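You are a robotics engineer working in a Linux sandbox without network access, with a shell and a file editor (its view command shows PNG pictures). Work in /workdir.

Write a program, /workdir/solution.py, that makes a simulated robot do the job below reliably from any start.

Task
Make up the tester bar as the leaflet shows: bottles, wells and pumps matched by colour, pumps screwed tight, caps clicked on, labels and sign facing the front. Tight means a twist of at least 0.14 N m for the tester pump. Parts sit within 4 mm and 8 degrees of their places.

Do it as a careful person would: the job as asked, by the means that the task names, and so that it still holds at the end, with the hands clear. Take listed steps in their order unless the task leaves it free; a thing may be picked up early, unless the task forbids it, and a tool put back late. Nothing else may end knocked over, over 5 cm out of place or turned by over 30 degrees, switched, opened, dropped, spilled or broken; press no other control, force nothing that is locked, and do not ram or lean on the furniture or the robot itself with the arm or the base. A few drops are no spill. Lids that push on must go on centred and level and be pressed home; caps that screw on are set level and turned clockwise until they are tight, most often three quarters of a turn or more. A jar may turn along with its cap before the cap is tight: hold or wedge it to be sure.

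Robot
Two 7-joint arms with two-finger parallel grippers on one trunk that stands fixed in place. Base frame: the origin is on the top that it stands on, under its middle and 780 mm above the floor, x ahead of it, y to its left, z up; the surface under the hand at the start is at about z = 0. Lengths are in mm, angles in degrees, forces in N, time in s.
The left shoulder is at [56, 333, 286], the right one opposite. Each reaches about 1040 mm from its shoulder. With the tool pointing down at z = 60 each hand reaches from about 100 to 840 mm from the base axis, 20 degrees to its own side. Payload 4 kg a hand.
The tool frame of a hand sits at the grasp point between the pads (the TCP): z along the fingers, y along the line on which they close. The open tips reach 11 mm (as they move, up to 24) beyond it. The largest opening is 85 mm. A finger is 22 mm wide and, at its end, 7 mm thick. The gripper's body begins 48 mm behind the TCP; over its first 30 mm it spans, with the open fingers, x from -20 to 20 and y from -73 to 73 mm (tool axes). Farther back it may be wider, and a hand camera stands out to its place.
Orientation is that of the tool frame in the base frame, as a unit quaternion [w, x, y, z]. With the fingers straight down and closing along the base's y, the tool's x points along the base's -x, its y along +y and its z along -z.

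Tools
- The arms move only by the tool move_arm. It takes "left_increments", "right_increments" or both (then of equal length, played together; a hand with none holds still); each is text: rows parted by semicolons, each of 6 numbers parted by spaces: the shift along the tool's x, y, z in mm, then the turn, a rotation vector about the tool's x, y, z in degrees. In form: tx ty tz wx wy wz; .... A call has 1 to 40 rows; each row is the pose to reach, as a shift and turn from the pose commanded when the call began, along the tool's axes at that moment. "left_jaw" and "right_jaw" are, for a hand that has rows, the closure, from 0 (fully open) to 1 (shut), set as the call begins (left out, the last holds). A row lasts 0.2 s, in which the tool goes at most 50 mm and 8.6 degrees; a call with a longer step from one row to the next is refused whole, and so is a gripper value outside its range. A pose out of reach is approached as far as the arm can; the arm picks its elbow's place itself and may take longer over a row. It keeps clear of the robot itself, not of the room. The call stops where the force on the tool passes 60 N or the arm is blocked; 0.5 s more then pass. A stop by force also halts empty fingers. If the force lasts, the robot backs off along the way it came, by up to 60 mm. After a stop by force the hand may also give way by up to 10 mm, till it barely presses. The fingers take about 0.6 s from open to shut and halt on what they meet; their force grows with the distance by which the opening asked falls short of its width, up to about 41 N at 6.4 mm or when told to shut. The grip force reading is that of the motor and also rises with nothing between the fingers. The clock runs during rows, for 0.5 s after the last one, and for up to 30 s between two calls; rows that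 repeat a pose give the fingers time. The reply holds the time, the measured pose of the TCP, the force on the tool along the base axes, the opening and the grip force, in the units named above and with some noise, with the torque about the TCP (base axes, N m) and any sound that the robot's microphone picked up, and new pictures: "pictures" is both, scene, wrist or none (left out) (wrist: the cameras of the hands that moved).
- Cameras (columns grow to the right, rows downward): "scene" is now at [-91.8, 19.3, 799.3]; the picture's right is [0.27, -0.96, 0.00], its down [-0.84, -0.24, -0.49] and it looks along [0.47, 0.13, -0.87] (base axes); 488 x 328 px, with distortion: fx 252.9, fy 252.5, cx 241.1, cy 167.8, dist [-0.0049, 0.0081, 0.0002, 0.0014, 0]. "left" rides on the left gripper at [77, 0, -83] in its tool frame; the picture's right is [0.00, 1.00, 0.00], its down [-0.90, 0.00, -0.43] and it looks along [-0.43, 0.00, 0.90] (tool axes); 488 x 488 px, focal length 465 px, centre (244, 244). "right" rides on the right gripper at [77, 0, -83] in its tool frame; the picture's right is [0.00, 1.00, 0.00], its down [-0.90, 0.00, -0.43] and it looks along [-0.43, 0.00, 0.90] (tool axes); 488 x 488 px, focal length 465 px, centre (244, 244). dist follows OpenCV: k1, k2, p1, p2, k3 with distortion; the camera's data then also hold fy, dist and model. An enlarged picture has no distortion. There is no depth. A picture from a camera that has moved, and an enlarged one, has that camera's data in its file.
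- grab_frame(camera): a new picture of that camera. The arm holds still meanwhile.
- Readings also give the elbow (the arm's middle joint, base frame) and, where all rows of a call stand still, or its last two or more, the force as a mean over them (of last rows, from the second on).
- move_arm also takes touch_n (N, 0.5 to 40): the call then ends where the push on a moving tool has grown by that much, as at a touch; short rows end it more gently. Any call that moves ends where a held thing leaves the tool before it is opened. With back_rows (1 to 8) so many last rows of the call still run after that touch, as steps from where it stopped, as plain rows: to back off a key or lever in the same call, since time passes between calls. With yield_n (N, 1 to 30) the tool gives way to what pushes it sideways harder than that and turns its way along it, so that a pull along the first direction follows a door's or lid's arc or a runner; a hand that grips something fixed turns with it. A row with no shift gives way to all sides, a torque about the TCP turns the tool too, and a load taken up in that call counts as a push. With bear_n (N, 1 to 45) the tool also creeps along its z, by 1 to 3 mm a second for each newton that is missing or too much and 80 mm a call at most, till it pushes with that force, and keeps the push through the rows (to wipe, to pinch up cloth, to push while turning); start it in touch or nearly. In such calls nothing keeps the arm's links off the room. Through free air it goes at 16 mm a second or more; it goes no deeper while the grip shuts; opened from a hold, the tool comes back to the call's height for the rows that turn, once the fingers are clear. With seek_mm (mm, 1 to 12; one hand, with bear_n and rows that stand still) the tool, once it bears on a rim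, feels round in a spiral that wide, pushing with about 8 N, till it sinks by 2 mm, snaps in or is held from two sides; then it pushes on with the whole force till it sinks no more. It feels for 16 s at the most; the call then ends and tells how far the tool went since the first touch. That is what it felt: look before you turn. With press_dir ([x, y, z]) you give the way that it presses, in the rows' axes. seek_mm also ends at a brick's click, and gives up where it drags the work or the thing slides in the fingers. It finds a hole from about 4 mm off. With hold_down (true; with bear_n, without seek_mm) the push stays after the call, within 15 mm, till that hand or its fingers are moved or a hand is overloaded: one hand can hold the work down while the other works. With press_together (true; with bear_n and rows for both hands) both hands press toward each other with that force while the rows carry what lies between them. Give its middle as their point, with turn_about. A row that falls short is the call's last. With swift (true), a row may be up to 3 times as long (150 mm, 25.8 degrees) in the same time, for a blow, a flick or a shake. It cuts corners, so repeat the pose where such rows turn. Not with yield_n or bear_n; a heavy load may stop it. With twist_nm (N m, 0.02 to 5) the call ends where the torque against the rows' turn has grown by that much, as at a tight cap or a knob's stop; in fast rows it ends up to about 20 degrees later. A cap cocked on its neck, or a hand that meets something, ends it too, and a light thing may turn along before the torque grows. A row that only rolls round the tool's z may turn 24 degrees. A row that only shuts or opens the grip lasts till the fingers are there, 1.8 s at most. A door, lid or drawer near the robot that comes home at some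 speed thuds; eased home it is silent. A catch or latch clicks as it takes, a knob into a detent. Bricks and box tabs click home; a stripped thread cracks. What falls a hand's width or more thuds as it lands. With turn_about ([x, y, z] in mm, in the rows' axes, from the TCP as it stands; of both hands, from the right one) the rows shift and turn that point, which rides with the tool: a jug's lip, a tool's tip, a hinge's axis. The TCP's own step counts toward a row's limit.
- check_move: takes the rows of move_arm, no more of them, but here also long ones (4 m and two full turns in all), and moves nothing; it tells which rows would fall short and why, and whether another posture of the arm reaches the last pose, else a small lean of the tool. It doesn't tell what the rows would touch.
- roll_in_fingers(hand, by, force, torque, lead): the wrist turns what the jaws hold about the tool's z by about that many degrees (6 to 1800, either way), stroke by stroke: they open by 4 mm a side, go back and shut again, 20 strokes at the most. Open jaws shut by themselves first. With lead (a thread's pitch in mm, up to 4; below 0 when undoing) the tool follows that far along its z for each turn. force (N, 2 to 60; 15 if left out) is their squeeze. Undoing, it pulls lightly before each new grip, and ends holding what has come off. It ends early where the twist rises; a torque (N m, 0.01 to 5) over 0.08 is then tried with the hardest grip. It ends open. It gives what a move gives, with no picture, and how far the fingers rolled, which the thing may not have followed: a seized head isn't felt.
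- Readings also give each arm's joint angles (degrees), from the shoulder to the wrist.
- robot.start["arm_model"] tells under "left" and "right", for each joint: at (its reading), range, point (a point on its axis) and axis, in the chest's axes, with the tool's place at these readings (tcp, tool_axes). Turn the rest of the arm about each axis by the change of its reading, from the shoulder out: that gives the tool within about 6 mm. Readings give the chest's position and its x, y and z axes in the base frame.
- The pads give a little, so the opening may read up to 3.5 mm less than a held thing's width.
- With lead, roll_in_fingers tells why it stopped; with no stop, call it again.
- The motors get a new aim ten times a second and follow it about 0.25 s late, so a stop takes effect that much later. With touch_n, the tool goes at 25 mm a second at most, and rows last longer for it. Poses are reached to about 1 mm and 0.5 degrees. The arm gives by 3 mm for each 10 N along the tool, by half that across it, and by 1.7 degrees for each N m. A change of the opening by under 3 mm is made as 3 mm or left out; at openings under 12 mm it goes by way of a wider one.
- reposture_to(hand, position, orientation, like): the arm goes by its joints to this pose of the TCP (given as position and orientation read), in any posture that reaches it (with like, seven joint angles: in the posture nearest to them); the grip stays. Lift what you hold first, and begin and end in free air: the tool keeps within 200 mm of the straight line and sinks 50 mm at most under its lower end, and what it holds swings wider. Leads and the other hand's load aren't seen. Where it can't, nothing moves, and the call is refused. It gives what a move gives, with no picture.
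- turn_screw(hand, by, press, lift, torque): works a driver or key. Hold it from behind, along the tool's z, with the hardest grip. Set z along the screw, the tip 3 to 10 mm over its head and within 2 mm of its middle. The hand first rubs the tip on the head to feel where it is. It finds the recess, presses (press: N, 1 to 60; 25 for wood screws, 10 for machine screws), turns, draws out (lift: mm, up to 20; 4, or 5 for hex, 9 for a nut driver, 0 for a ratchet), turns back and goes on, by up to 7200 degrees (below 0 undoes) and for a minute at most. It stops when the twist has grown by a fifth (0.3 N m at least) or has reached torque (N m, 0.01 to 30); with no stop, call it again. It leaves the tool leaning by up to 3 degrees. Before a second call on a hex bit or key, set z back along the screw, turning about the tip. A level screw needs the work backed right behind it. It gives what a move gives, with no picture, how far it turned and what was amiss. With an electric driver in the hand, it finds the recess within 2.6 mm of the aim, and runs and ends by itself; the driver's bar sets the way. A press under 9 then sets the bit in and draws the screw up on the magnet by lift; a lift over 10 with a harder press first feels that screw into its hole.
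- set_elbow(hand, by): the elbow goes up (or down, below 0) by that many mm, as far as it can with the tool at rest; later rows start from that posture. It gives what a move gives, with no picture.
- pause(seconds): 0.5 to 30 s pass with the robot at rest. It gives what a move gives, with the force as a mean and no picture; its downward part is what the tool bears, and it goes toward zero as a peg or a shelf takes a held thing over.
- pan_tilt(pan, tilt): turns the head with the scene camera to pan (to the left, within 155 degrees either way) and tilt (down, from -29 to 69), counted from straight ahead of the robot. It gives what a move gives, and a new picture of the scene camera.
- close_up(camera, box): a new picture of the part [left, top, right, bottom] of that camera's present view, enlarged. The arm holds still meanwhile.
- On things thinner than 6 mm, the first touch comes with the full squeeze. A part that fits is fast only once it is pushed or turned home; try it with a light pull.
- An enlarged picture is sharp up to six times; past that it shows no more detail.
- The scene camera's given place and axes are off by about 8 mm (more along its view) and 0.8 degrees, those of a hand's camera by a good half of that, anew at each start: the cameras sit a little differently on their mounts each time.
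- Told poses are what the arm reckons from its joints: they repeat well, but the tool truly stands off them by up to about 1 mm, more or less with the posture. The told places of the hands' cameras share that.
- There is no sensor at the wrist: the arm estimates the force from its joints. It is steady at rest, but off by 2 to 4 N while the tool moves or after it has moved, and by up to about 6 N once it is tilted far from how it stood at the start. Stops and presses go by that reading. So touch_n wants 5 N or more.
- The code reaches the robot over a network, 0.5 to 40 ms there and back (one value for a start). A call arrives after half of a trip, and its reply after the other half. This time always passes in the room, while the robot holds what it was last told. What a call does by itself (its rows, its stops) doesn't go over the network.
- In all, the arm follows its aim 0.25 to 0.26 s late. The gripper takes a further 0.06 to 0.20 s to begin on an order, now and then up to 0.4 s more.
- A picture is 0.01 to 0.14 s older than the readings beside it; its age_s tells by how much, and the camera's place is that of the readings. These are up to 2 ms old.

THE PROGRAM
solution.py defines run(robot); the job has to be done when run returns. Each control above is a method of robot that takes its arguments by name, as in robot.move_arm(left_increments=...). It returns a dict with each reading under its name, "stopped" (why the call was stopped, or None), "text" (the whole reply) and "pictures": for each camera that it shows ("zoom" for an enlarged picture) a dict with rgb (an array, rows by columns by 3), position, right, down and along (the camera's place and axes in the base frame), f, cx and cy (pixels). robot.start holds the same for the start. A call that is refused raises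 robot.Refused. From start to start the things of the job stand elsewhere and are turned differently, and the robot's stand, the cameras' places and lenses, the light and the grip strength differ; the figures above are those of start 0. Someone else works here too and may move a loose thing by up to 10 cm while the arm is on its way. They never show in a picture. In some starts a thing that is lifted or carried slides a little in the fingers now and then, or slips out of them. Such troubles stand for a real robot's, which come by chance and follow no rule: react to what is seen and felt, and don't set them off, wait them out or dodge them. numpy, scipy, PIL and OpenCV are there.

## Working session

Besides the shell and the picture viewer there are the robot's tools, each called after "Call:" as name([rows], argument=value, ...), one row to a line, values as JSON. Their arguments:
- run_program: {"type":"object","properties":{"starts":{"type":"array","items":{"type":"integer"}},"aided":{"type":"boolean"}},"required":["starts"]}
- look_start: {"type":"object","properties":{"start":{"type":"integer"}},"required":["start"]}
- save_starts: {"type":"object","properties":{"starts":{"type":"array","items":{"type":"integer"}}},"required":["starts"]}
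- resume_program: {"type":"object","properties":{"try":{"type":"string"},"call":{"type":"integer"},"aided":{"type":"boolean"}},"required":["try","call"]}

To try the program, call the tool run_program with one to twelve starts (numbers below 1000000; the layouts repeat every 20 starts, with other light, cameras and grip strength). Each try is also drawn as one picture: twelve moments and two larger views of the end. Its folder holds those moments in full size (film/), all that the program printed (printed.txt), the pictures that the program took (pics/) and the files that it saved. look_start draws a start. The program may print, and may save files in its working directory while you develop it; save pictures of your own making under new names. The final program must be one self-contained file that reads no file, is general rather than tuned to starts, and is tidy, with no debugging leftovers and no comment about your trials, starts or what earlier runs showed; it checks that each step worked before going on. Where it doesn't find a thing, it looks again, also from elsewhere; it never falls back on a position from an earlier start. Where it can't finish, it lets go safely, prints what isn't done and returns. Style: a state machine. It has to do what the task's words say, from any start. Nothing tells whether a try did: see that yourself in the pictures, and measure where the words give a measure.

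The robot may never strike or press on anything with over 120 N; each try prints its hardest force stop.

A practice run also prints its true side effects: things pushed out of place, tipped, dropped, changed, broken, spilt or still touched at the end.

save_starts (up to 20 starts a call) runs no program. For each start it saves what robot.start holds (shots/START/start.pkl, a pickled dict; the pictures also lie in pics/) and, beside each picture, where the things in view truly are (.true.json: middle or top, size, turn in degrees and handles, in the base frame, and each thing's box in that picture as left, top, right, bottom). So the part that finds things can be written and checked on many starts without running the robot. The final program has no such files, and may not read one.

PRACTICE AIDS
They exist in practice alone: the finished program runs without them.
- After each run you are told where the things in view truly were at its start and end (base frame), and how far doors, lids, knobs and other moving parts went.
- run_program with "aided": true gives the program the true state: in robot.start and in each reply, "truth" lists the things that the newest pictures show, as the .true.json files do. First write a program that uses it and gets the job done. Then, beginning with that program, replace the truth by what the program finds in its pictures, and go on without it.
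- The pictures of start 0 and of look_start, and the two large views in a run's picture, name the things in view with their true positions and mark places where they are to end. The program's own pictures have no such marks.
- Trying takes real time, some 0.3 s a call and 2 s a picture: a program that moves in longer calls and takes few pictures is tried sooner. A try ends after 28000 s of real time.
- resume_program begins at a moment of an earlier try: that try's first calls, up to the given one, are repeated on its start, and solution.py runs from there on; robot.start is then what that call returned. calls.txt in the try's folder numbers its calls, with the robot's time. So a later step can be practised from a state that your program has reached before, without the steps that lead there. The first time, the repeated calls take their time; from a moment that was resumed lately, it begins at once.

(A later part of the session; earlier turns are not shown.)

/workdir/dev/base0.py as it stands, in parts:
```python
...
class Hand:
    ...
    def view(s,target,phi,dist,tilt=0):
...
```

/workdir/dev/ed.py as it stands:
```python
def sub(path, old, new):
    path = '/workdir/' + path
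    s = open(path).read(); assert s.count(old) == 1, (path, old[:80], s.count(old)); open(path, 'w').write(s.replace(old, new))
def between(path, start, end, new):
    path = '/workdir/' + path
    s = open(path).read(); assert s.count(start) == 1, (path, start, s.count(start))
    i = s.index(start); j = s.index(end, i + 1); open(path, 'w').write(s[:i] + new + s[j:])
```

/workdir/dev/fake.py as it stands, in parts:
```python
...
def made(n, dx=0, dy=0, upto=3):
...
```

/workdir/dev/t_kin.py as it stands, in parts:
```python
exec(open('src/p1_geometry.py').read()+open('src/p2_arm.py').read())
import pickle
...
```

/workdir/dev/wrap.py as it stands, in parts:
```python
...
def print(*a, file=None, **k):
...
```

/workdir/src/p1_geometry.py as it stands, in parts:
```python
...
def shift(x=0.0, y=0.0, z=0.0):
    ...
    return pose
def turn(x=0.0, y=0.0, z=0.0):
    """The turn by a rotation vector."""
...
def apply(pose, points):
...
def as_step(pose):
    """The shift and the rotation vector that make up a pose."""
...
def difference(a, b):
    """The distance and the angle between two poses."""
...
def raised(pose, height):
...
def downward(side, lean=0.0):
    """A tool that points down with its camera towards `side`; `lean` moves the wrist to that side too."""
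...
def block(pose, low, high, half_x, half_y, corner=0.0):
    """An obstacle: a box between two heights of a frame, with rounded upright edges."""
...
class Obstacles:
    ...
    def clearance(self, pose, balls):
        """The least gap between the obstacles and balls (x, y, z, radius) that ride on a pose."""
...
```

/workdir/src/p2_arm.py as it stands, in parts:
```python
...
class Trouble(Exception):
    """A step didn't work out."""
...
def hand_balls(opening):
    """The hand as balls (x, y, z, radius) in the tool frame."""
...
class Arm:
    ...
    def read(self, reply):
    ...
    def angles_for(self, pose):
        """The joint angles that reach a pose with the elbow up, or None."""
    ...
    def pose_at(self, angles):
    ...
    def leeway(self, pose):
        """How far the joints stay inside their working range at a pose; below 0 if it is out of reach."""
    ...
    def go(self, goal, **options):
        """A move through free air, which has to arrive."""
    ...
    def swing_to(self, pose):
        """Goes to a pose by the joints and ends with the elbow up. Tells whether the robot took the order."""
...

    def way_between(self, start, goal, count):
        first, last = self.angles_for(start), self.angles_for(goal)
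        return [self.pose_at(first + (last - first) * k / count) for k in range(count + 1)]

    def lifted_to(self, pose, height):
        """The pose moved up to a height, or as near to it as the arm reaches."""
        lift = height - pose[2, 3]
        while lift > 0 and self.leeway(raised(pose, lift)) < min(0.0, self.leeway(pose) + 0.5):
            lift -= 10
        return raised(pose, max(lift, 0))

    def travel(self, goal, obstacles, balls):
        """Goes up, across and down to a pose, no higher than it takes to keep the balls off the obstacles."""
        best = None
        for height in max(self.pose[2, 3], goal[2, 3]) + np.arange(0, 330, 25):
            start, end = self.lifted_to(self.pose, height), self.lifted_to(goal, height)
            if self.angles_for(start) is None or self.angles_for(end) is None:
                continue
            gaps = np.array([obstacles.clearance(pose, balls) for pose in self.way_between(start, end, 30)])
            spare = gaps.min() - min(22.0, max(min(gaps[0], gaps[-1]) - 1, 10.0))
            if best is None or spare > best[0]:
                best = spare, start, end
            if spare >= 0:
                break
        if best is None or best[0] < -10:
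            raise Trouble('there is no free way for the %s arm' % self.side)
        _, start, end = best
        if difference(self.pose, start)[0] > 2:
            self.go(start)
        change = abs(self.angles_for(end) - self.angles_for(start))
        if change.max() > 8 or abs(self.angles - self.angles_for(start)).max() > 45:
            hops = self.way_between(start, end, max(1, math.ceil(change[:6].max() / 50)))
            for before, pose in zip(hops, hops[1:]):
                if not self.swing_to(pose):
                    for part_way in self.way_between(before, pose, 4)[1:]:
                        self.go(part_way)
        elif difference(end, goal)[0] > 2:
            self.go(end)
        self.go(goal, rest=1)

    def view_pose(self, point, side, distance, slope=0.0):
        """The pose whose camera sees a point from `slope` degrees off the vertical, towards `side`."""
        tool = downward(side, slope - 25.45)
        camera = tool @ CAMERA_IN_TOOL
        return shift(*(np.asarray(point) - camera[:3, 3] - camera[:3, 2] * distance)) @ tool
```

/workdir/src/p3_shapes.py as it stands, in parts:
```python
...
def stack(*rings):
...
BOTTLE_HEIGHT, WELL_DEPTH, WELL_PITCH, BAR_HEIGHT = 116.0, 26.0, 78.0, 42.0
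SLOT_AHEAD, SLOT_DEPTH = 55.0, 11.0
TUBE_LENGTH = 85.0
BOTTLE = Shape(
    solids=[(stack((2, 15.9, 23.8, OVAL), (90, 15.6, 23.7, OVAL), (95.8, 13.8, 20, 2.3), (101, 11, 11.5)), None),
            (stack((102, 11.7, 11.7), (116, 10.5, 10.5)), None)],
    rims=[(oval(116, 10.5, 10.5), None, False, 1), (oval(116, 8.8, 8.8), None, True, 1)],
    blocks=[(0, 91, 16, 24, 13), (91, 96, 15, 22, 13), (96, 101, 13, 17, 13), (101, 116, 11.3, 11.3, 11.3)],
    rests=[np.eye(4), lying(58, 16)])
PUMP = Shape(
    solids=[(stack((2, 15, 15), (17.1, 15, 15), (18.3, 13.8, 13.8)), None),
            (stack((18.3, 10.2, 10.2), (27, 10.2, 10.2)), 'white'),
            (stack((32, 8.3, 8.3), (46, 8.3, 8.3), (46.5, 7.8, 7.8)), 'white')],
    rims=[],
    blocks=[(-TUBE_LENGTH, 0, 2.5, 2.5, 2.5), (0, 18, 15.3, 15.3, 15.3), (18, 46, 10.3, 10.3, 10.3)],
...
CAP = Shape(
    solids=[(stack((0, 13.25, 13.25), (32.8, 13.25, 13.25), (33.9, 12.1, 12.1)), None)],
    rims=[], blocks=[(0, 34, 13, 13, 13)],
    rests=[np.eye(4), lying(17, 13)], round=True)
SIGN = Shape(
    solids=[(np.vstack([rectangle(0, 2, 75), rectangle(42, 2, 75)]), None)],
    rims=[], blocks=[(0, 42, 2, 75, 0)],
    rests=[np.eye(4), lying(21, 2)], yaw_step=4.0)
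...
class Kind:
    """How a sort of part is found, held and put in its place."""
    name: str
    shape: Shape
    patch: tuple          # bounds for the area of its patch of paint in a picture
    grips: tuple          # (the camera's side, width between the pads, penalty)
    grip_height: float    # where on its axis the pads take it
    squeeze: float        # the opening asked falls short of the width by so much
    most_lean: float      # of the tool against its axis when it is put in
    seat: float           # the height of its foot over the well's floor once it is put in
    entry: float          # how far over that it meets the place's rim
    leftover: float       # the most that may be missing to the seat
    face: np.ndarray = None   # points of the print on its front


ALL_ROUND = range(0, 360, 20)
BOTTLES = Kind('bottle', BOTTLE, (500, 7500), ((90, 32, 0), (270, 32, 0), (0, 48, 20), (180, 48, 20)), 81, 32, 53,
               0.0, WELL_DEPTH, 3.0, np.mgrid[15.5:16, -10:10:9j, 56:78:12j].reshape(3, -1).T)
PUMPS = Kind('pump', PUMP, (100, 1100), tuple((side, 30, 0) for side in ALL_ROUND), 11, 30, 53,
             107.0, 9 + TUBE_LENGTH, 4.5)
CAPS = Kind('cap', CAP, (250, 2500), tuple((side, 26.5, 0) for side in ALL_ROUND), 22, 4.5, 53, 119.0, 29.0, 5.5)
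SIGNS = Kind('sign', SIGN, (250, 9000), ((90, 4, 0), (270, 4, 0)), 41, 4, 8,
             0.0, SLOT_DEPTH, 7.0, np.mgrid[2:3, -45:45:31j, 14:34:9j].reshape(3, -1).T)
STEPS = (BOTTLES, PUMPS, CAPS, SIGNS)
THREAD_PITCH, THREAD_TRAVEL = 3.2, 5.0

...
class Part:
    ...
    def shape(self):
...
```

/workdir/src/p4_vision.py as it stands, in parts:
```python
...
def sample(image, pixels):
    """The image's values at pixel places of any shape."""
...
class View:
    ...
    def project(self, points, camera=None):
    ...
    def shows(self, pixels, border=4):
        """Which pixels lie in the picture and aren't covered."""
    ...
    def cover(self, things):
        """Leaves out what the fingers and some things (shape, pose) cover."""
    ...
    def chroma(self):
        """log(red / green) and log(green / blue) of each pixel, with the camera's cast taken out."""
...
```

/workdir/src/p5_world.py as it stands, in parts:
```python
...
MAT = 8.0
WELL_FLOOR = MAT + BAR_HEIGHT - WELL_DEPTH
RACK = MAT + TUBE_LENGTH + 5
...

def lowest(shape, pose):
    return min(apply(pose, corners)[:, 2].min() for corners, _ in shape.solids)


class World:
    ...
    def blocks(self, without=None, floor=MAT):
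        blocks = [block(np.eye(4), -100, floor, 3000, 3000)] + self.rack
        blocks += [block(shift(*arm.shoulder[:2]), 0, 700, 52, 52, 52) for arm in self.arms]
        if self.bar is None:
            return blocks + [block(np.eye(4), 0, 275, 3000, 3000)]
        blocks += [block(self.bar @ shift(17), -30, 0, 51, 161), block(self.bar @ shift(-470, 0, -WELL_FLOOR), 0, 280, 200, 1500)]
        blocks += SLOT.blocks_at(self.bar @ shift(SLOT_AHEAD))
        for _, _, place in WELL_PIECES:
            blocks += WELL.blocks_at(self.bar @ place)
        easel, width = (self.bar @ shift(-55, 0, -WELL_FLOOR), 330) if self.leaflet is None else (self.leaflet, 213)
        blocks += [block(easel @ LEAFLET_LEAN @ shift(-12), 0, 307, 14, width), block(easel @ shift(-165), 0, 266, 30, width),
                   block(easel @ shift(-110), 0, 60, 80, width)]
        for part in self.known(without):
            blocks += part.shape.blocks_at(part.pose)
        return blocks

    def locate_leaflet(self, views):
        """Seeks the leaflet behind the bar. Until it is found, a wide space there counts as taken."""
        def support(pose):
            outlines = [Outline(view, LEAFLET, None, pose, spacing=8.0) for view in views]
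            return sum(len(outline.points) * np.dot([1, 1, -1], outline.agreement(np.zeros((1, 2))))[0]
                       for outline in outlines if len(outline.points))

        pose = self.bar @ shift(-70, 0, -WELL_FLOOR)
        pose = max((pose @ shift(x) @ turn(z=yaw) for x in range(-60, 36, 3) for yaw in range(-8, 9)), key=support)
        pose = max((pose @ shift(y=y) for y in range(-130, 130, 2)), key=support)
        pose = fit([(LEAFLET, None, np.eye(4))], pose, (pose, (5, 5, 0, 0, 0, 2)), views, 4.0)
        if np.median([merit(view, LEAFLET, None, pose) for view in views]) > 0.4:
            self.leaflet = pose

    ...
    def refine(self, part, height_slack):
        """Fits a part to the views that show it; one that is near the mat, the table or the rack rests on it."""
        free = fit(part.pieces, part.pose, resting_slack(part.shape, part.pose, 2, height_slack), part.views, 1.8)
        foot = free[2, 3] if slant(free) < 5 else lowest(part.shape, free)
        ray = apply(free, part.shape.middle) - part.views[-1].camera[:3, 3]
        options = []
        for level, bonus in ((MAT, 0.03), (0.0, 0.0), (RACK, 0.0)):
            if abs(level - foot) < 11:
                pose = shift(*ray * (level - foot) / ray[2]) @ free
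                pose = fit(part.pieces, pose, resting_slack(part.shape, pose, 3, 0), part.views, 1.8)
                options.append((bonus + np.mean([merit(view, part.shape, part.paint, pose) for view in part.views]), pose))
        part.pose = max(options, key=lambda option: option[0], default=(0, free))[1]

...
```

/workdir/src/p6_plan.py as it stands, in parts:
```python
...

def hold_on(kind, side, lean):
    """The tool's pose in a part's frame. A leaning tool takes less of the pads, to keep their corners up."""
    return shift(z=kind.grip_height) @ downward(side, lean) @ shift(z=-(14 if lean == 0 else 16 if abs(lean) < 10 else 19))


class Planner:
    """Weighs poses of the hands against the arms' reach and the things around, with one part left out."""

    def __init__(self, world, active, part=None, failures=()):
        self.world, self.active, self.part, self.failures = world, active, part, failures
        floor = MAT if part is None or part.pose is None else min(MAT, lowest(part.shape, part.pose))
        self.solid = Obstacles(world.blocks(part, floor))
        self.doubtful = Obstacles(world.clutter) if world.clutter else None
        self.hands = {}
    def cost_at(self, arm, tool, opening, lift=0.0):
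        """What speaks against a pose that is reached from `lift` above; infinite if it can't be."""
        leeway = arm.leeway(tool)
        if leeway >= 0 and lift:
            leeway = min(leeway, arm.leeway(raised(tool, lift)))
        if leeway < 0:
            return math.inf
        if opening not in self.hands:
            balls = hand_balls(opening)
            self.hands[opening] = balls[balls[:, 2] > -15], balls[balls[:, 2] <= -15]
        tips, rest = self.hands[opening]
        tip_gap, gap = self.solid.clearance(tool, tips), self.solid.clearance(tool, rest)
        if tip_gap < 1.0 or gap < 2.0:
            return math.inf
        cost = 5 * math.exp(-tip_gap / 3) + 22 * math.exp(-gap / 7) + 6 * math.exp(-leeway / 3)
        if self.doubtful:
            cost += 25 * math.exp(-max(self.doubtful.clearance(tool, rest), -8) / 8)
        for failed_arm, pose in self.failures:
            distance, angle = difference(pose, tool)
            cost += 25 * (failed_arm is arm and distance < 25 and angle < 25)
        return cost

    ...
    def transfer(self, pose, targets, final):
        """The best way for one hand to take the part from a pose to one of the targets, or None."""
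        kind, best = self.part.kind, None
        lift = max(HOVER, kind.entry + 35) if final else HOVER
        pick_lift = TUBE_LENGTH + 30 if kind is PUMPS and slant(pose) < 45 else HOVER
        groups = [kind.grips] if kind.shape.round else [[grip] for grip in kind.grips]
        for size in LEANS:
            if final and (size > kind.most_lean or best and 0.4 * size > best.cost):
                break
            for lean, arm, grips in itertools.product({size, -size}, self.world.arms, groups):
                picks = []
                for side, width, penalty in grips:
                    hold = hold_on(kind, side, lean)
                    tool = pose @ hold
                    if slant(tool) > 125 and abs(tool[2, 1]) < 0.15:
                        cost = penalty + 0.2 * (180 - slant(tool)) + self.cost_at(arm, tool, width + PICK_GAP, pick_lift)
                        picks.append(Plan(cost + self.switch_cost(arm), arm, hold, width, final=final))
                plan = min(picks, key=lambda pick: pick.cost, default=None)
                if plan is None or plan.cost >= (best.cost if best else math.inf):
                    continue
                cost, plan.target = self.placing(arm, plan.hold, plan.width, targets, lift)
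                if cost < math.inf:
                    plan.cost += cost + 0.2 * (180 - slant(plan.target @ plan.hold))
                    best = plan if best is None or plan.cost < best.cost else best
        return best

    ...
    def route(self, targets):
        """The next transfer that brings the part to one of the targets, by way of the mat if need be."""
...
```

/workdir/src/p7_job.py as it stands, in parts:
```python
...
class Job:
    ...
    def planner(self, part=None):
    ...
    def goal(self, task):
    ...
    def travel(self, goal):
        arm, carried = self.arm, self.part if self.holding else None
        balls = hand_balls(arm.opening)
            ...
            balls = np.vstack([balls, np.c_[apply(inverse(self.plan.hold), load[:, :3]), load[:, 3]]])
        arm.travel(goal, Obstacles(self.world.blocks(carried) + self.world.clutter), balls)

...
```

View /workdir/runs/015_start0/film/11_48s.png

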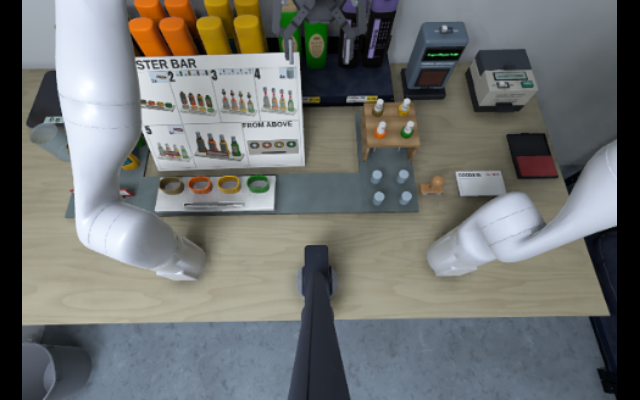

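```bash
cd /workdir && python3 - <<'EOF'
exec(open('dev/ed.py').read())
A = 'src/p2_arm.py'
between(A, "    def way_between(", "    def lifted_to(", '''    def way_through(self, poses, step):
        """The poses on the joints' way through some poses, `step` degrees apart at the most."""
        way = poses[:1]
        for first, last in itertools.pairwise(map(self.angles_for, poses)):
            count = max(1, math.ceil((abs(last - first) * [1, 1, 1, 1, 1, 1, 0.4]).max() / step))
            way += [self.pose_at(first + (last - first) * (k + 1) / count) for k in range(count)]
        return way

    def drawn_in(self, pose, height):
        """The upright tool at a handy distance from the shoulder, with the arm's swing and roll of a pose."""
        swing, *_, roll = self.angles_for(pose)
        return shift(*self.shoulder[:2]) @ turn(z=swing) @ shift(400, 0, min(height, 520)) @ downward(-roll)

''')
between(A, "    def travel(", "    def view_pose(", '''    def free_way(self, goal, obstacles, balls):
        """The corners of the lowest way, direct or with the arm drawn in, that keeps the balls off the obstacles."""
        best = (-math.inf, None)
        for rise, detour in sorted(itertools.product(range(0, 330, 25), (0, 1)), key=lambda way: way[0] + 110 * way[1]):
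            height = max(self.pose[2, 3], goal[2, 3]) + rise
            start, end = self.lifted_to(self.pose, height), self.lifted_to(goal, height)
            if self.angles_for(start) is None or self.angles_for(end) is None:
                continue
            corners = [start] + [self.drawn_in(pose, height + 60) for pose in (start, end) if detour] + [end]
            gaps = [obstacles.clearance(pose, balls) for pose in self.way_through(corners, 2.5)]
            steps = np.arange(len(gaps))
            wanted = np.minimum(np.minimum(gaps[0] + 2 * steps, gaps[-1] + 2 * steps[::-1]) - 2, 22)
            spare = min((gaps - wanted).min(), 0) + min(gaps[0] - 10, gaps[-1] - 10, 0) / 4
            if spare > best[0] + 0.5:
                best = spare, corners
            if spare >= 0:
                break
        if best[0] < -14:
            raise Trouble('there is no free way for the %s arm' % self.side)
        return best[1]

    def travel(self, goal, obstacles, balls):
        """Goes up, across and down to a pose."""
        corners = self.free_way(goal, obstacles, balls)
        start, end = corners[0], corners[-1]
        if difference(self.pose, start)[0] > 2:
            self.go(start)
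        angles = self.angles_for(start)
        if len(corners) > 2 or abs(self.angles_for(end) - angles).max() > 8 or abs(self.angles - angles).max() > 45:
            for before, pose in itertools.pairwise(self.way_through(corners, 50)):
                if not self.swing_to(pose):
                    for part_way in self.way_through([before, pose], 12)[1:]:
                        self.go(part_way)
        elif difference(end, goal)[0] > 2:
            self.go(end)
        self.go(goal, rest=1)

''')
S = 'src/p3_shapes.py'
sub(S, "    grips: tuple          # (the camera's side, width between the pads, penalty)", "    grips: tuple          # (the camera's side, how far from the middle along y, width between the pads, penalty)")
between(S, "ALL_ROUND = ", "STEPS = ", '''ALL_ROUND = range(0, 360, 20)
BOTTLES = Kind('bottle', BOTTLE, (500, 7500), ((90, 0, 32, 0), (270, 0, 32, 0), (0, 0, 48, 20), (180, 0, 48, 20)), 81, 32, 53,
               0.0, WELL_DEPTH, 10.0, np.mgrid[15.5:16, -10:10:9j, 56:78:12j].reshape(3, -1).T)
PUMPS = Kind('pump', PUMP, (100, 1100), tuple((side, 0, 30, 0) for side in ALL_ROUND), 11, 30, 53,
             107.0, 9 + TUBE_LENGTH, 4.5)
CAPS = Kind('cap', CAP, (250, 2500), tuple((side, 0, 26.5, 0) for side in ALL_ROUND), 22, 4.5, 53, 119.0, 29.0, 5.5)
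SIGNS = Kind('sign', SIGN, (250, 9000),
             tuple((side, along, 4, abs(along) / 10) for side in (90, 270) for along in (0, -8, -16, 46, 52, 58, 64)), 41, 4, 22,
             0.0, SLOT_DEPTH, 7.0, np.mgrid[2:3, -45:45:31j, 14:34:9j].reshape(3, -1).T)
''')
W = 'src/p5_world.py'
sub(W, '''        blocks += [block(shift(*arm.shoulder[:2]), 0, 700, 52, 52, 52) for arm in self.arms]
''', '''        blocks += [block(shift(-55), 0, 200, 55, 55, 55), block(shift(-90), 0, 900, 55, 55, 55)]
        for arm in self.arms:
            blocks += [block(shift(*arm.shoulder[:2]), 0, 230, 60, 60, 60), block(shift(*arm.shoulder[:2]), 230, 700, 78, 78, 78)]
''')
sub(W, '''        blocks += [block(self.bar @ shift(17), -30, 0, 51, 161), block(self.bar @ shift(-470, 0, -WELL_FLOOR), 0, 280, 200, 1500)]
''', '''        shelf, wall = (self.bar @ shift(-behind - 200, 0, -WELL_FLOOR) for behind in (270, 400))
        blocks += [block(self.bar @ shift(17), -30, 0, 51, 161), block(shelf, 0, 280, 200, 1500), block(wall, 0, 1500, 200, 1500)]
''')
sub(W, "    def locate_leaflet(", '''    def margins(self, without):
        """Room around the loose bottles, which may not be just where they were seen."""
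        bottles = [part for part in self.parts if part.kind is BOTTLES and part.loose and part is not without]
        spots = [(part.last_seen, 130) if part.pose is None else (part.middle, 70) for part in bottles]
        return [block(shift(*spot[:2]), 0, MAT + BOTTLE_HEIGHT, room, room, room) for spot, room in spots if spot is not None]

    def locate_leaflet(''')
sub(W, "def lowest(shape, pose):", '''def on_mat(view, shape, pose):
    """Whether a view shows the blue-grey mat around a thing."""
    covered, view.hidden = view.hidden, view.fingers
    view.cover([(shape, pose)])
    pixels = view.project(apply(shift(*apply(pose, shape.middle)[:2]), stack(*((MAT, size, size) for size in (20, 30, 40)))))
    shown, view.hidden = view.shows(pixels), covered
    red, blue = sample(view.chroma(), pixels).T
    return (shown & (abs(red + 0.12) < 0.1) & (abs(blue) < 0.15)).sum() > 0.3 * shown.sum()


def lowest(shape, pose):''')
sub(W, "covered, view.hidden = view.hidden, view.fingers\n", "covered = view.hidden\n")
sub(W, "for level, bonus in ((MAT, 0.03), (0.0, 0.0), (RACK, 0.0)):", "for level, bonus in ((MAT, 0.3 * on_mat(part.views[-1], part.shape, free)), (0.0, 0.03), (RACK, 0.0)):")
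sub(W, "if abs(level - foot) < 11:", "if abs(level - foot) < 12:")
P = 'src/p6_plan.py'
between(P, "def hold_on(", "class Planner", '''def hold_on(kind, side, lean, along=0.0):
    """The tool's pose in a part's frame. Leaning, it takes a small part with less of the pads, to keep their corners up."""
    back = 14 if lean == 0 or not kind.shape.round else 16 if abs(lean) < 10 else 19
    return shift(0, along, kind.grip_height) @ downward(side, lean) @ shift(z=-back)


''')
sub(P, '''                for side, width, penalty in grips:
                    hold = hold_on(kind, side, lean)''', '''                for side, along, width, penalty in grips:
                    hold = hold_on(kind, side, lean, along)''')
sub(P, "cost += 25 * (failed_arm is arm and distance < 25 and angle < 25)", "cost += 30 * (failed_arm is arm and distance < 25 and angle < 25)")
J = 'src/p7_job.py'
sub(J, "Obstacles(self.world.blocks(carried) + self.world.clutter), balls)", "Obstacles(self.world.blocks(carried) + self.world.clutter + self.world.margins(carried)), balls)")
EOF
cat > dev/p4.py <<'EOF'
exec(open('/workdir/dev/fake.py').read())
for dx, dy in ((0,0),(0,-50),(-50,0),(-50,-50)):
    job = made(0, dx, dy); w = job.world
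    sign = w.parts[-1]; sign.pose = shift(245+dx, 575+dy, 8) @ turn(z=180)
    P = job.planner(sign); goal = job.goal(job.tasks[-1])
    print(dx, dy)
    for arm in job.arms:
        out = []
        for side, along, _, _ in SIGNS.grips:
            for lean in (0, 8, -8, 15, -15, 22, -22):
                tool = goal @ hold_on(SIGNS, side, lean, along)
                g = P.solid.clearance(tool, hand_balls(13)); l = min(arm.leeway(tool), arm.leeway(raised(tool, 60)))
                if g > 0 and l > -3: out.append('(%d %d %d: g%.1f l%.0f)' % (side, along, lean, g, l))
        print('  ', arm.side, ' '.join(out))
    t = time.time(); p = P.route([goal]); print('  ', p and (p.cost, p.arm.side, p.final, as_step(p.hold)), time.time() - t)
    a = job.arms[0]; q = a.pose_at(np.array([30, 20, 0, 80, 10, 60, 40.])); print(a.angles_for(a.drawn_in(q, 400))) if dx == dy == 0 else 0
EOF
python3 dev/p4.py
```

```text
0 0
   right (90 0 0: g4.5 l-0) (90 -8 8: g3.5 l2) (270 0 0: g4.5 l42) (270 -8 -8: g3.5 l37)
   left 
   (29.811622222798196, 'left', False, array([ -0. ,   0. ,  55. , 127.3, 127.3,   0. ])) 0.18105602264404297
[30.  11.8  0.  76.1 -0.  92.1 40. ]
0 -50
   right (90 0 0: g4.5 l1) (90 -8 8: g3.5 l3) (270 0 0: g4.5 l43) (270 -8 -8: g3.5 l30)
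   left 
   (30.757979103215042, 'left', False, array([ -0. ,   0. ,  55. , 127.3, 127.3,   0. ])) 0.18038463592529297
-50 0
   right 
   left 
   None 0.4394667148590088
-50 -50
   right (90 -8 8: g3.5 l-2)
   left 
   None 0.46280646324157715
```

```bash
cd /workdir && ls && wc -l src/*.py && cat build.sh && cat src/p1*.py src/p2*.py
```

```text
__pycache__
build.sh
dev
mont.py
pics
runs
shots
solution.py
src
start0
  107 src/p1_geometry.py
  191 src/p2_arm.py
  142 src/p3_shapes.py
  326 src/p4_vision.py
  233 src/p5_world.py
  142 src/p6_plan.py
  565 src/p7_job.py
 1706 total
#!/bin/bash
cd /workdir
if [ "$1" = dev ]; then cat src/p*.py dev/wrap.py > solution.py; else cat src/p*.py > solution.py; fi
python3 -m py_compile solution.py && wc -l solution.py
"""Makes up the tester bar: bottles into their wells, pumps screwed on, caps clicked on, sign into its slot.

Lengths are in mm and angles in degrees. A pose is a 4 x 4 matrix in the base frame. The frame of a part lies
in the middle of its foot, with z along its axis and x out of its front.
"""
import enum
import itertools
import math
from dataclasses import dataclass, field

import cv2
import numpy as np
from scipy.spatial.transform import Rotation


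# ---------------------------------------------------------------- geometry

def shift(x=0.0, y=0.0, z=0.0):
    pose = np.eye(4)
    pose[:3, 3] = x, y, z
    return pose


def turn(x=0.0, y=0.0, z=0.0):
    """The turn by a rotation vector."""
    pose = np.eye(4)
    pose[:3, :3] = cv2.Rodrigues(np.radians([x, y, z]))[0]
    return pose


def inverse(pose):
    result = np.eye(4)
    result[:3, :3] = pose[:3, :3].T
    result[:3, 3] = -pose[:3, 3] @ pose[:3, :3]
    return result


def apply(pose, points):
    return np.asarray(points, float) @ pose[:3, :3].T + pose[:3, 3]


def as_step(pose):
    """The shift and the rotation vector that make up a pose."""
    return np.r_[pose[:3, 3], Rotation.from_matrix(pose[:3, :3]).as_rotvec(degrees=True)]


def from_step(step):
    return shift(*step[:3]) @ turn(*step[3:6])


def difference(a, b):
    """The distance and the angle between two poses."""
    step = as_step(inverse(a) @ b)
    return np.linalg.norm(step[:3]), np.linalg.norm(step[3:])


def raised(pose, height):
    return shift(z=height) @ pose


def heading(vector):
    return math.degrees(math.atan2(vector[1], vector[0]))


def wrap(angle):
    return (angle + 180.0) % 360.0 - 180.0


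def slant(pose):
    """The angle between a frame's z and the vertical."""
    return math.degrees(math.acos(np.clip(pose[2, 2], -1.0, 1.0)))


def downward(side, lean=0.0):
    """A tool that points down with its camera towards `side`; `lean` moves the wrist to that side too."""
    return turn(z=side) @ turn(x=180) @ turn(y=-lean)


def oval(z, half_x, half_y, power=2.0, count=48):
    angle = np.linspace(0.0, 2 * np.pi, count, endpoint=False)
    cos, sin = np.cos(angle), np.sin(angle)
    radius = (abs(cos) ** power + abs(sin) ** power) ** (-1 / power)
    return np.c_[half_x * radius * cos, half_y * radius * sin, np.full(count, float(z))]


def rectangle(z, half_x, half_y):
    return np.array([[half_x, half_y, z], [-half_x, half_y, z], [-half_x, -half_y, z], [half_x, -half_y, z]], float)


def block(pose, low, high, half_x, half_y, corner=0.0):
    """An obstacle: a box between two heights of a frame, with rounded upright edges."""
    return inverse(pose @ shift(z=(low + high) / 2)), (half_x, half_y, (high - low) / 2), corner


class Obstacles:
    def __init__(self, blocks):
        frames, halves, corners = (np.array(column, float) for column in zip(*blocks))
        self.axes, self.origins = frames[:, :3, :3].transpose(0, 2, 1), frames[:, None, :3, 3]
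        self.corners = corners[:, None]
        self.halves = halves[:, None] - self.corners[..., None] * [1, 1, 0]

    def clearance(self, pose, balls):
        """The least gap between the obstacles and balls (x, y, z, radius) that ride on a pose."""
        x, y, z = np.moveaxis(abs(apply(pose, balls[:, :3]) @ self.axes + self.origins) - self.halves, 2, 0)
        flat = np.hypot(np.maximum(x, 0), np.maximum(y, 0)) + np.minimum(np.maximum(x, y), 0) - self.corners
        gaps = np.hypot(np.maximum(flat, 0), np.maximum(z, 0)) + np.minimum(np.maximum(flat, z), 0)
        return float((gaps - balls[:, 3]).min())


# ---------------------------------------------------------------- the arms

UPPER_ARM, FOREARM, WRIST_TO_TCP = 420.8, 314.3, 309.5
JOINT_LOW = np.array([-165, -115, -165, 16, -165, 12, -166])
JOINT_HIGH = np.array([165, 115, 165, 143, 165, 112, 166])
FULL_OPENING = 85.0
CAMERA_IN_TOOL = shift(77, 0, -83) @ turn(y=-25.45) @ turn(z=90)


class Trouble(Exception):
    """A step didn't work out."""


def finger_reach(opening):
    """How far the fingertips stand beyond the TCP."""
    return 24.0 - 13.0 * (opening / FULL_OPENING) ** 2.5


def hand_balls(opening):
    """The hand as balls (x, y, z, radius) in the tool frame."""
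    tip, half, share = finger_reach(opening), opening / 2, opening / FULL_OPENING
    heel = np.array([half + 23, tip - 52])
    knuckle = np.array([52 + 15 * share, -63 - 27 * share])
    finger = [(x, half + 3, tip - 2.5, 3) for x in (-8.5, 0, 8.5)]
    finger += [(x, half + 7, tip - back, 7) for x in (-5, 5) for back in (12, 20, 28, 36)]
    finger += [(x, half + 9, tip - back, 9) for x in (-11, 11) for back in (46, 58)]
    finger += [(x, *(heel + (knuckle - heel) * t), 10) for x in (-6, 6) for t in (0, 0.25, 0.5, 0.75, 1)]
    finger += [(0, 38, -92, 20), (0, 0, -59, 12), (14, 14, -59, 12), (-14, 14, -59, 12), (0, 26, -59, 12)]
    finger += [(x, 5, z, 12) for x in (76, 91) for z in (-92, -106)]
    finger += [(x, y, -152, 19) for x, y in ((66, 0), (66, 28), (38, 30))]
    finger += [(-44, 9, z, 13) for z in (-96, -112)] + [(50, 0, -108, 16)]
    trunk = [(0, 0, z, 39) for z in (-92, -115, -138)] + [(0, 0, z, 48) for z in range(-185, -336, -30)]
    return np.vstack([finger, np.array(finger) * [1, -1, 1, 1], trunk])


class Arm:
    """One arm: its readings, its kinematics with the elbow up, and its moves."""

    def __init__(self, robot, side):
        self.robot, self.side = robot, side
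        self.sign = 1 if side == 'left' else -1
        self.directions = np.array([-self.sign, 1, self.sign, 1, self.sign, 1, self.sign])
        base = robot.start['arm_model'][side]['point'][0]
        self.shoulder = np.array([base[0], base[1], 0.0]) + robot.start['chest position']
        self.mount, self.white = np.zeros(6), np.ones(3, np.float32)
        self.snapped = False
        self.read(robot.start)

    def read(self, reply):
        w, x, y, z = reply[self.side + '_orientation']
        self.pose = shift(*reply[self.side + '_position'])
        self.pose[:3, :3] = Rotation.from_quat([x, y, z, w]).as_matrix()
        self.angles = np.array(reply[self.side + '_joint angles']) * self.directions
        self.opening = reply[self.side + '_opening']
        self.force = np.array(reply[self.side + '_contact_force'])
        self.torque = np.array(reply[self.side + '_wrist_torque'])
        self.snapped |= 'snap' in reply.get('text', '')
        return reply

    def angles_for(self, pose):
        """The joint angles that reach a pose with the elbow up, or None."""
        wrist = pose[:3, 3] - pose[:3, 2] * WRIST_TO_TCP - self.shoulder
        span = np.linalg.norm(wrist)
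        if not UPPER_ARM - FOREARM < span < UPPER_ARM + FOREARM:
            return None
        bend = math.acos((span ** 2 - UPPER_ARM ** 2 - FOREARM ** 2) / (2 * UPPER_ARM * FOREARM))
        pitch = math.acos(wrist[2] / span) - math.atan2(FOREARM * math.sin(bend), UPPER_ARM + FOREARM * math.cos(bend))
        swing, pitch, bend = heading(wrist), math.degrees(pitch), math.degrees(bend)
        rest = inverse(turn(z=swing) @ turn(y=pitch + bend)) @ pose
        return np.array([swing, pitch, 0.0, bend, heading(rest[:2, 2]), slant(rest), heading(rest[2, :2] * [1, -1])])

    def pose_at(self, angles):
        swing, pitch, _, bend, twist, nod, roll = angles
        return (shift(*self.shoulder) @ turn(z=swing) @ turn(y=pitch) @ shift(z=UPPER_ARM) @ turn(y=bend)
                @ shift(z=FOREARM) @ turn(z=twist) @ turn(y=nod) @ shift(z=WRIST_TO_TCP) @ turn(z=roll + 180))

    def leeway(self, pose):
        """How far the joints stay inside their working range at a pose; below 0 if it is out of reach."""
        angles = self.angles_for(pose)
        return -1.0 if angles is None else float(np.minimum(angles - JOINT_LOW, JOINT_HIGH - angles).min())

    def play(self, poses, opening=None, **options):
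        """Runs through poses, one to a row, in one call."""
        origin = inverse(self.pose)
        rows = (' '.join('%.2f' % value for value in as_step(origin @ pose)) for pose in poses)
        options[self.side + '_increments'] = '; '.join(rows)
        if opening is not None:
            options[self.side + '_jaw'] = float(np.clip(1 - opening / FULL_OPENING, 0, 1))
        return self.read(self.robot.move_arm(**options))

    def move(self, goal, pace=35.0, rest=0, **options):
        """Goes straight to a pose at `pace` mm a row and stands there for `rest` rows."""
        start, step = self.pose, as_step(inverse(self.pose) @ goal)
        count = max(1, math.ceil(np.linalg.norm(step[:3]) / pace), math.ceil(np.linalg.norm(step[3:]) / 7))
        count = min(count, 40 - rest)
        return self.play([start @ from_step(step * (k + 1) / count) for k in range(count)] + [goal] * rest, **options)

    def go(self, goal, **options):
        """A move through free air, which has to arrive."""
        stopped = self.move(goal, **options)['stopped']
        if stopped or difference(self.pose, goal)[0] > 8:
            raise Trouble('the %s arm fell short of its aim (%s)' % (self.side, stopped or 'out of reach'))

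    def settle(self, goal, within=0.35):
        """Takes out what is left between the tool and a pose nearby."""
        for _ in range(3):
            distance, angle = difference(self.pose, goal)
            if distance < within and angle < within:
                break
            self.move(goal, rest=1)

    def set_opening(self, opening):
        return self.play([self.pose] * 4, opening)

    def swing_to(self, pose):
        """Goes to a pose by the joints and ends with the elbow up. Tells whether the robot took the order."""
        x, y, z, w = Rotation.from_matrix(pose[:3, :3]).as_quat()
        try:
            reply = self.read(self.robot.reposture_to(
                hand=self.side, position=pose[:3, 3].tolist(), orientation=[float(v) for v in (w, x, y, z)],
                like=(self.angles_for(pose) * self.directions).tolist()))
        except self.robot.Refused:
            return False
        if reply['stopped']:
            raise Trouble('the %s arm was stopped on its way (%s)' % (self.side, reply['stopped']))
        return True

    def way_through(self, poses, step):
        """The poses on the joints' way through some poses, `step` degrees apart at the most."""
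        way = poses[:1]
        for first, last in itertools.pairwise(map(self.angles_for, poses)):
            count = max(1, math.ceil((abs(last - first) * [1, 1, 1, 1, 1, 1, 0.4]).max() / step))
            way += [self.pose_at(first + (last - first) * (k + 1) / count) for k in range(count)]
        return way

    def drawn_in(self, pose, height):
        """The upright tool at a handy distance from the shoulder, with the arm's swing and roll of a pose."""
        swing, *_, roll = self.angles_for(pose)
        return shift(*self.shoulder[:2]) @ turn(z=swing) @ shift(400, 0, min(height, 520)) @ downward(-roll)

    def lifted_to(self, pose, height):
        """The pose moved up to a height, or as near to it as the arm reaches."""
        lift = height - pose[2, 3]
        while lift > 0 and self.leeway(raised(pose, lift)) < min(0.0, self.leeway(pose) + 0.5):
            lift -= 10
        return raised(pose, max(lift, 0))

    def free_way(self, goal, obstacles, balls):
        """The corners of the lowest way, direct or with the arm drawn in, that keeps the balls off the obstacles."""
        best = (-math.inf, None)
        for rise, detour in sorted(itertools.product(range(0, 330, 25), (0, 1)), key=lambda way: way[0] + 110 * way[1]):
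            height = max(self.pose[2, 3], goal[2, 3]) + rise
            start, end = self.lifted_to(self.pose, height), self.lifted_to(goal, height)
            if self.angles_for(start) is None or self.angles_for(end) is None:
                continue
            corners = [start] + [self.drawn_in(pose, height + 60) for pose in (start, end) if detour] + [end]
            gaps = [obstacles.clearance(pose, balls) for pose in self.way_through(corners, 2.5)]
            steps = np.arange(len(gaps))
            wanted = np.minimum(np.minimum(gaps[0] + 2 * steps, gaps[-1] + 2 * steps[::-1]) - 2, 22)
            spare = min((gaps - wanted).min(), 0) + min(gaps[0] - 10, gaps[-1] - 10, 0) / 4
            if spare > best[0] + 0.5:
                best = spare, corners
            if spare >= 0:
                break
        if best[0] < -14:
            raise Trouble('there is no free way for the %s arm' % self.side)
        return best[1]

    def travel(self, goal, obstacles, balls):
        """Goes up, across and down to a pose."""
        corners = self.free_way(goal, obstacles, balls)
        start, end = corners[0], corners[-1]
        if difference(self.pose, start)[0] > 2:
            self.go(start)
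        angles = self.angles_for(start)
        if len(corners) > 2 or abs(self.angles_for(end) - angles).max() > 8 or abs(self.angles - angles).max() > 45:
            for before, pose in itertools.pairwise(self.way_through(corners, 50)):
                if not self.swing_to(pose):
                    for part_way in self.way_through([before, pose], 12)[1:]:
                        self.go(part_way)
        elif difference(end, goal)[0] > 2:
            self.go(end)
        self.go(goal, rest=1)

    def view_pose(self, point, side, distance, slope=0.0):
        """The pose whose camera sees a point from `slope` degrees off the vertical, towards `side`."""
        tool = downward(side, slope - 25.45)
        camera = tool @ CAMERA_IN_TOOL
        return shift(*(np.asarray(point) - camera[:3, 3] - camera[:3, 2] * distance)) @ tool
```

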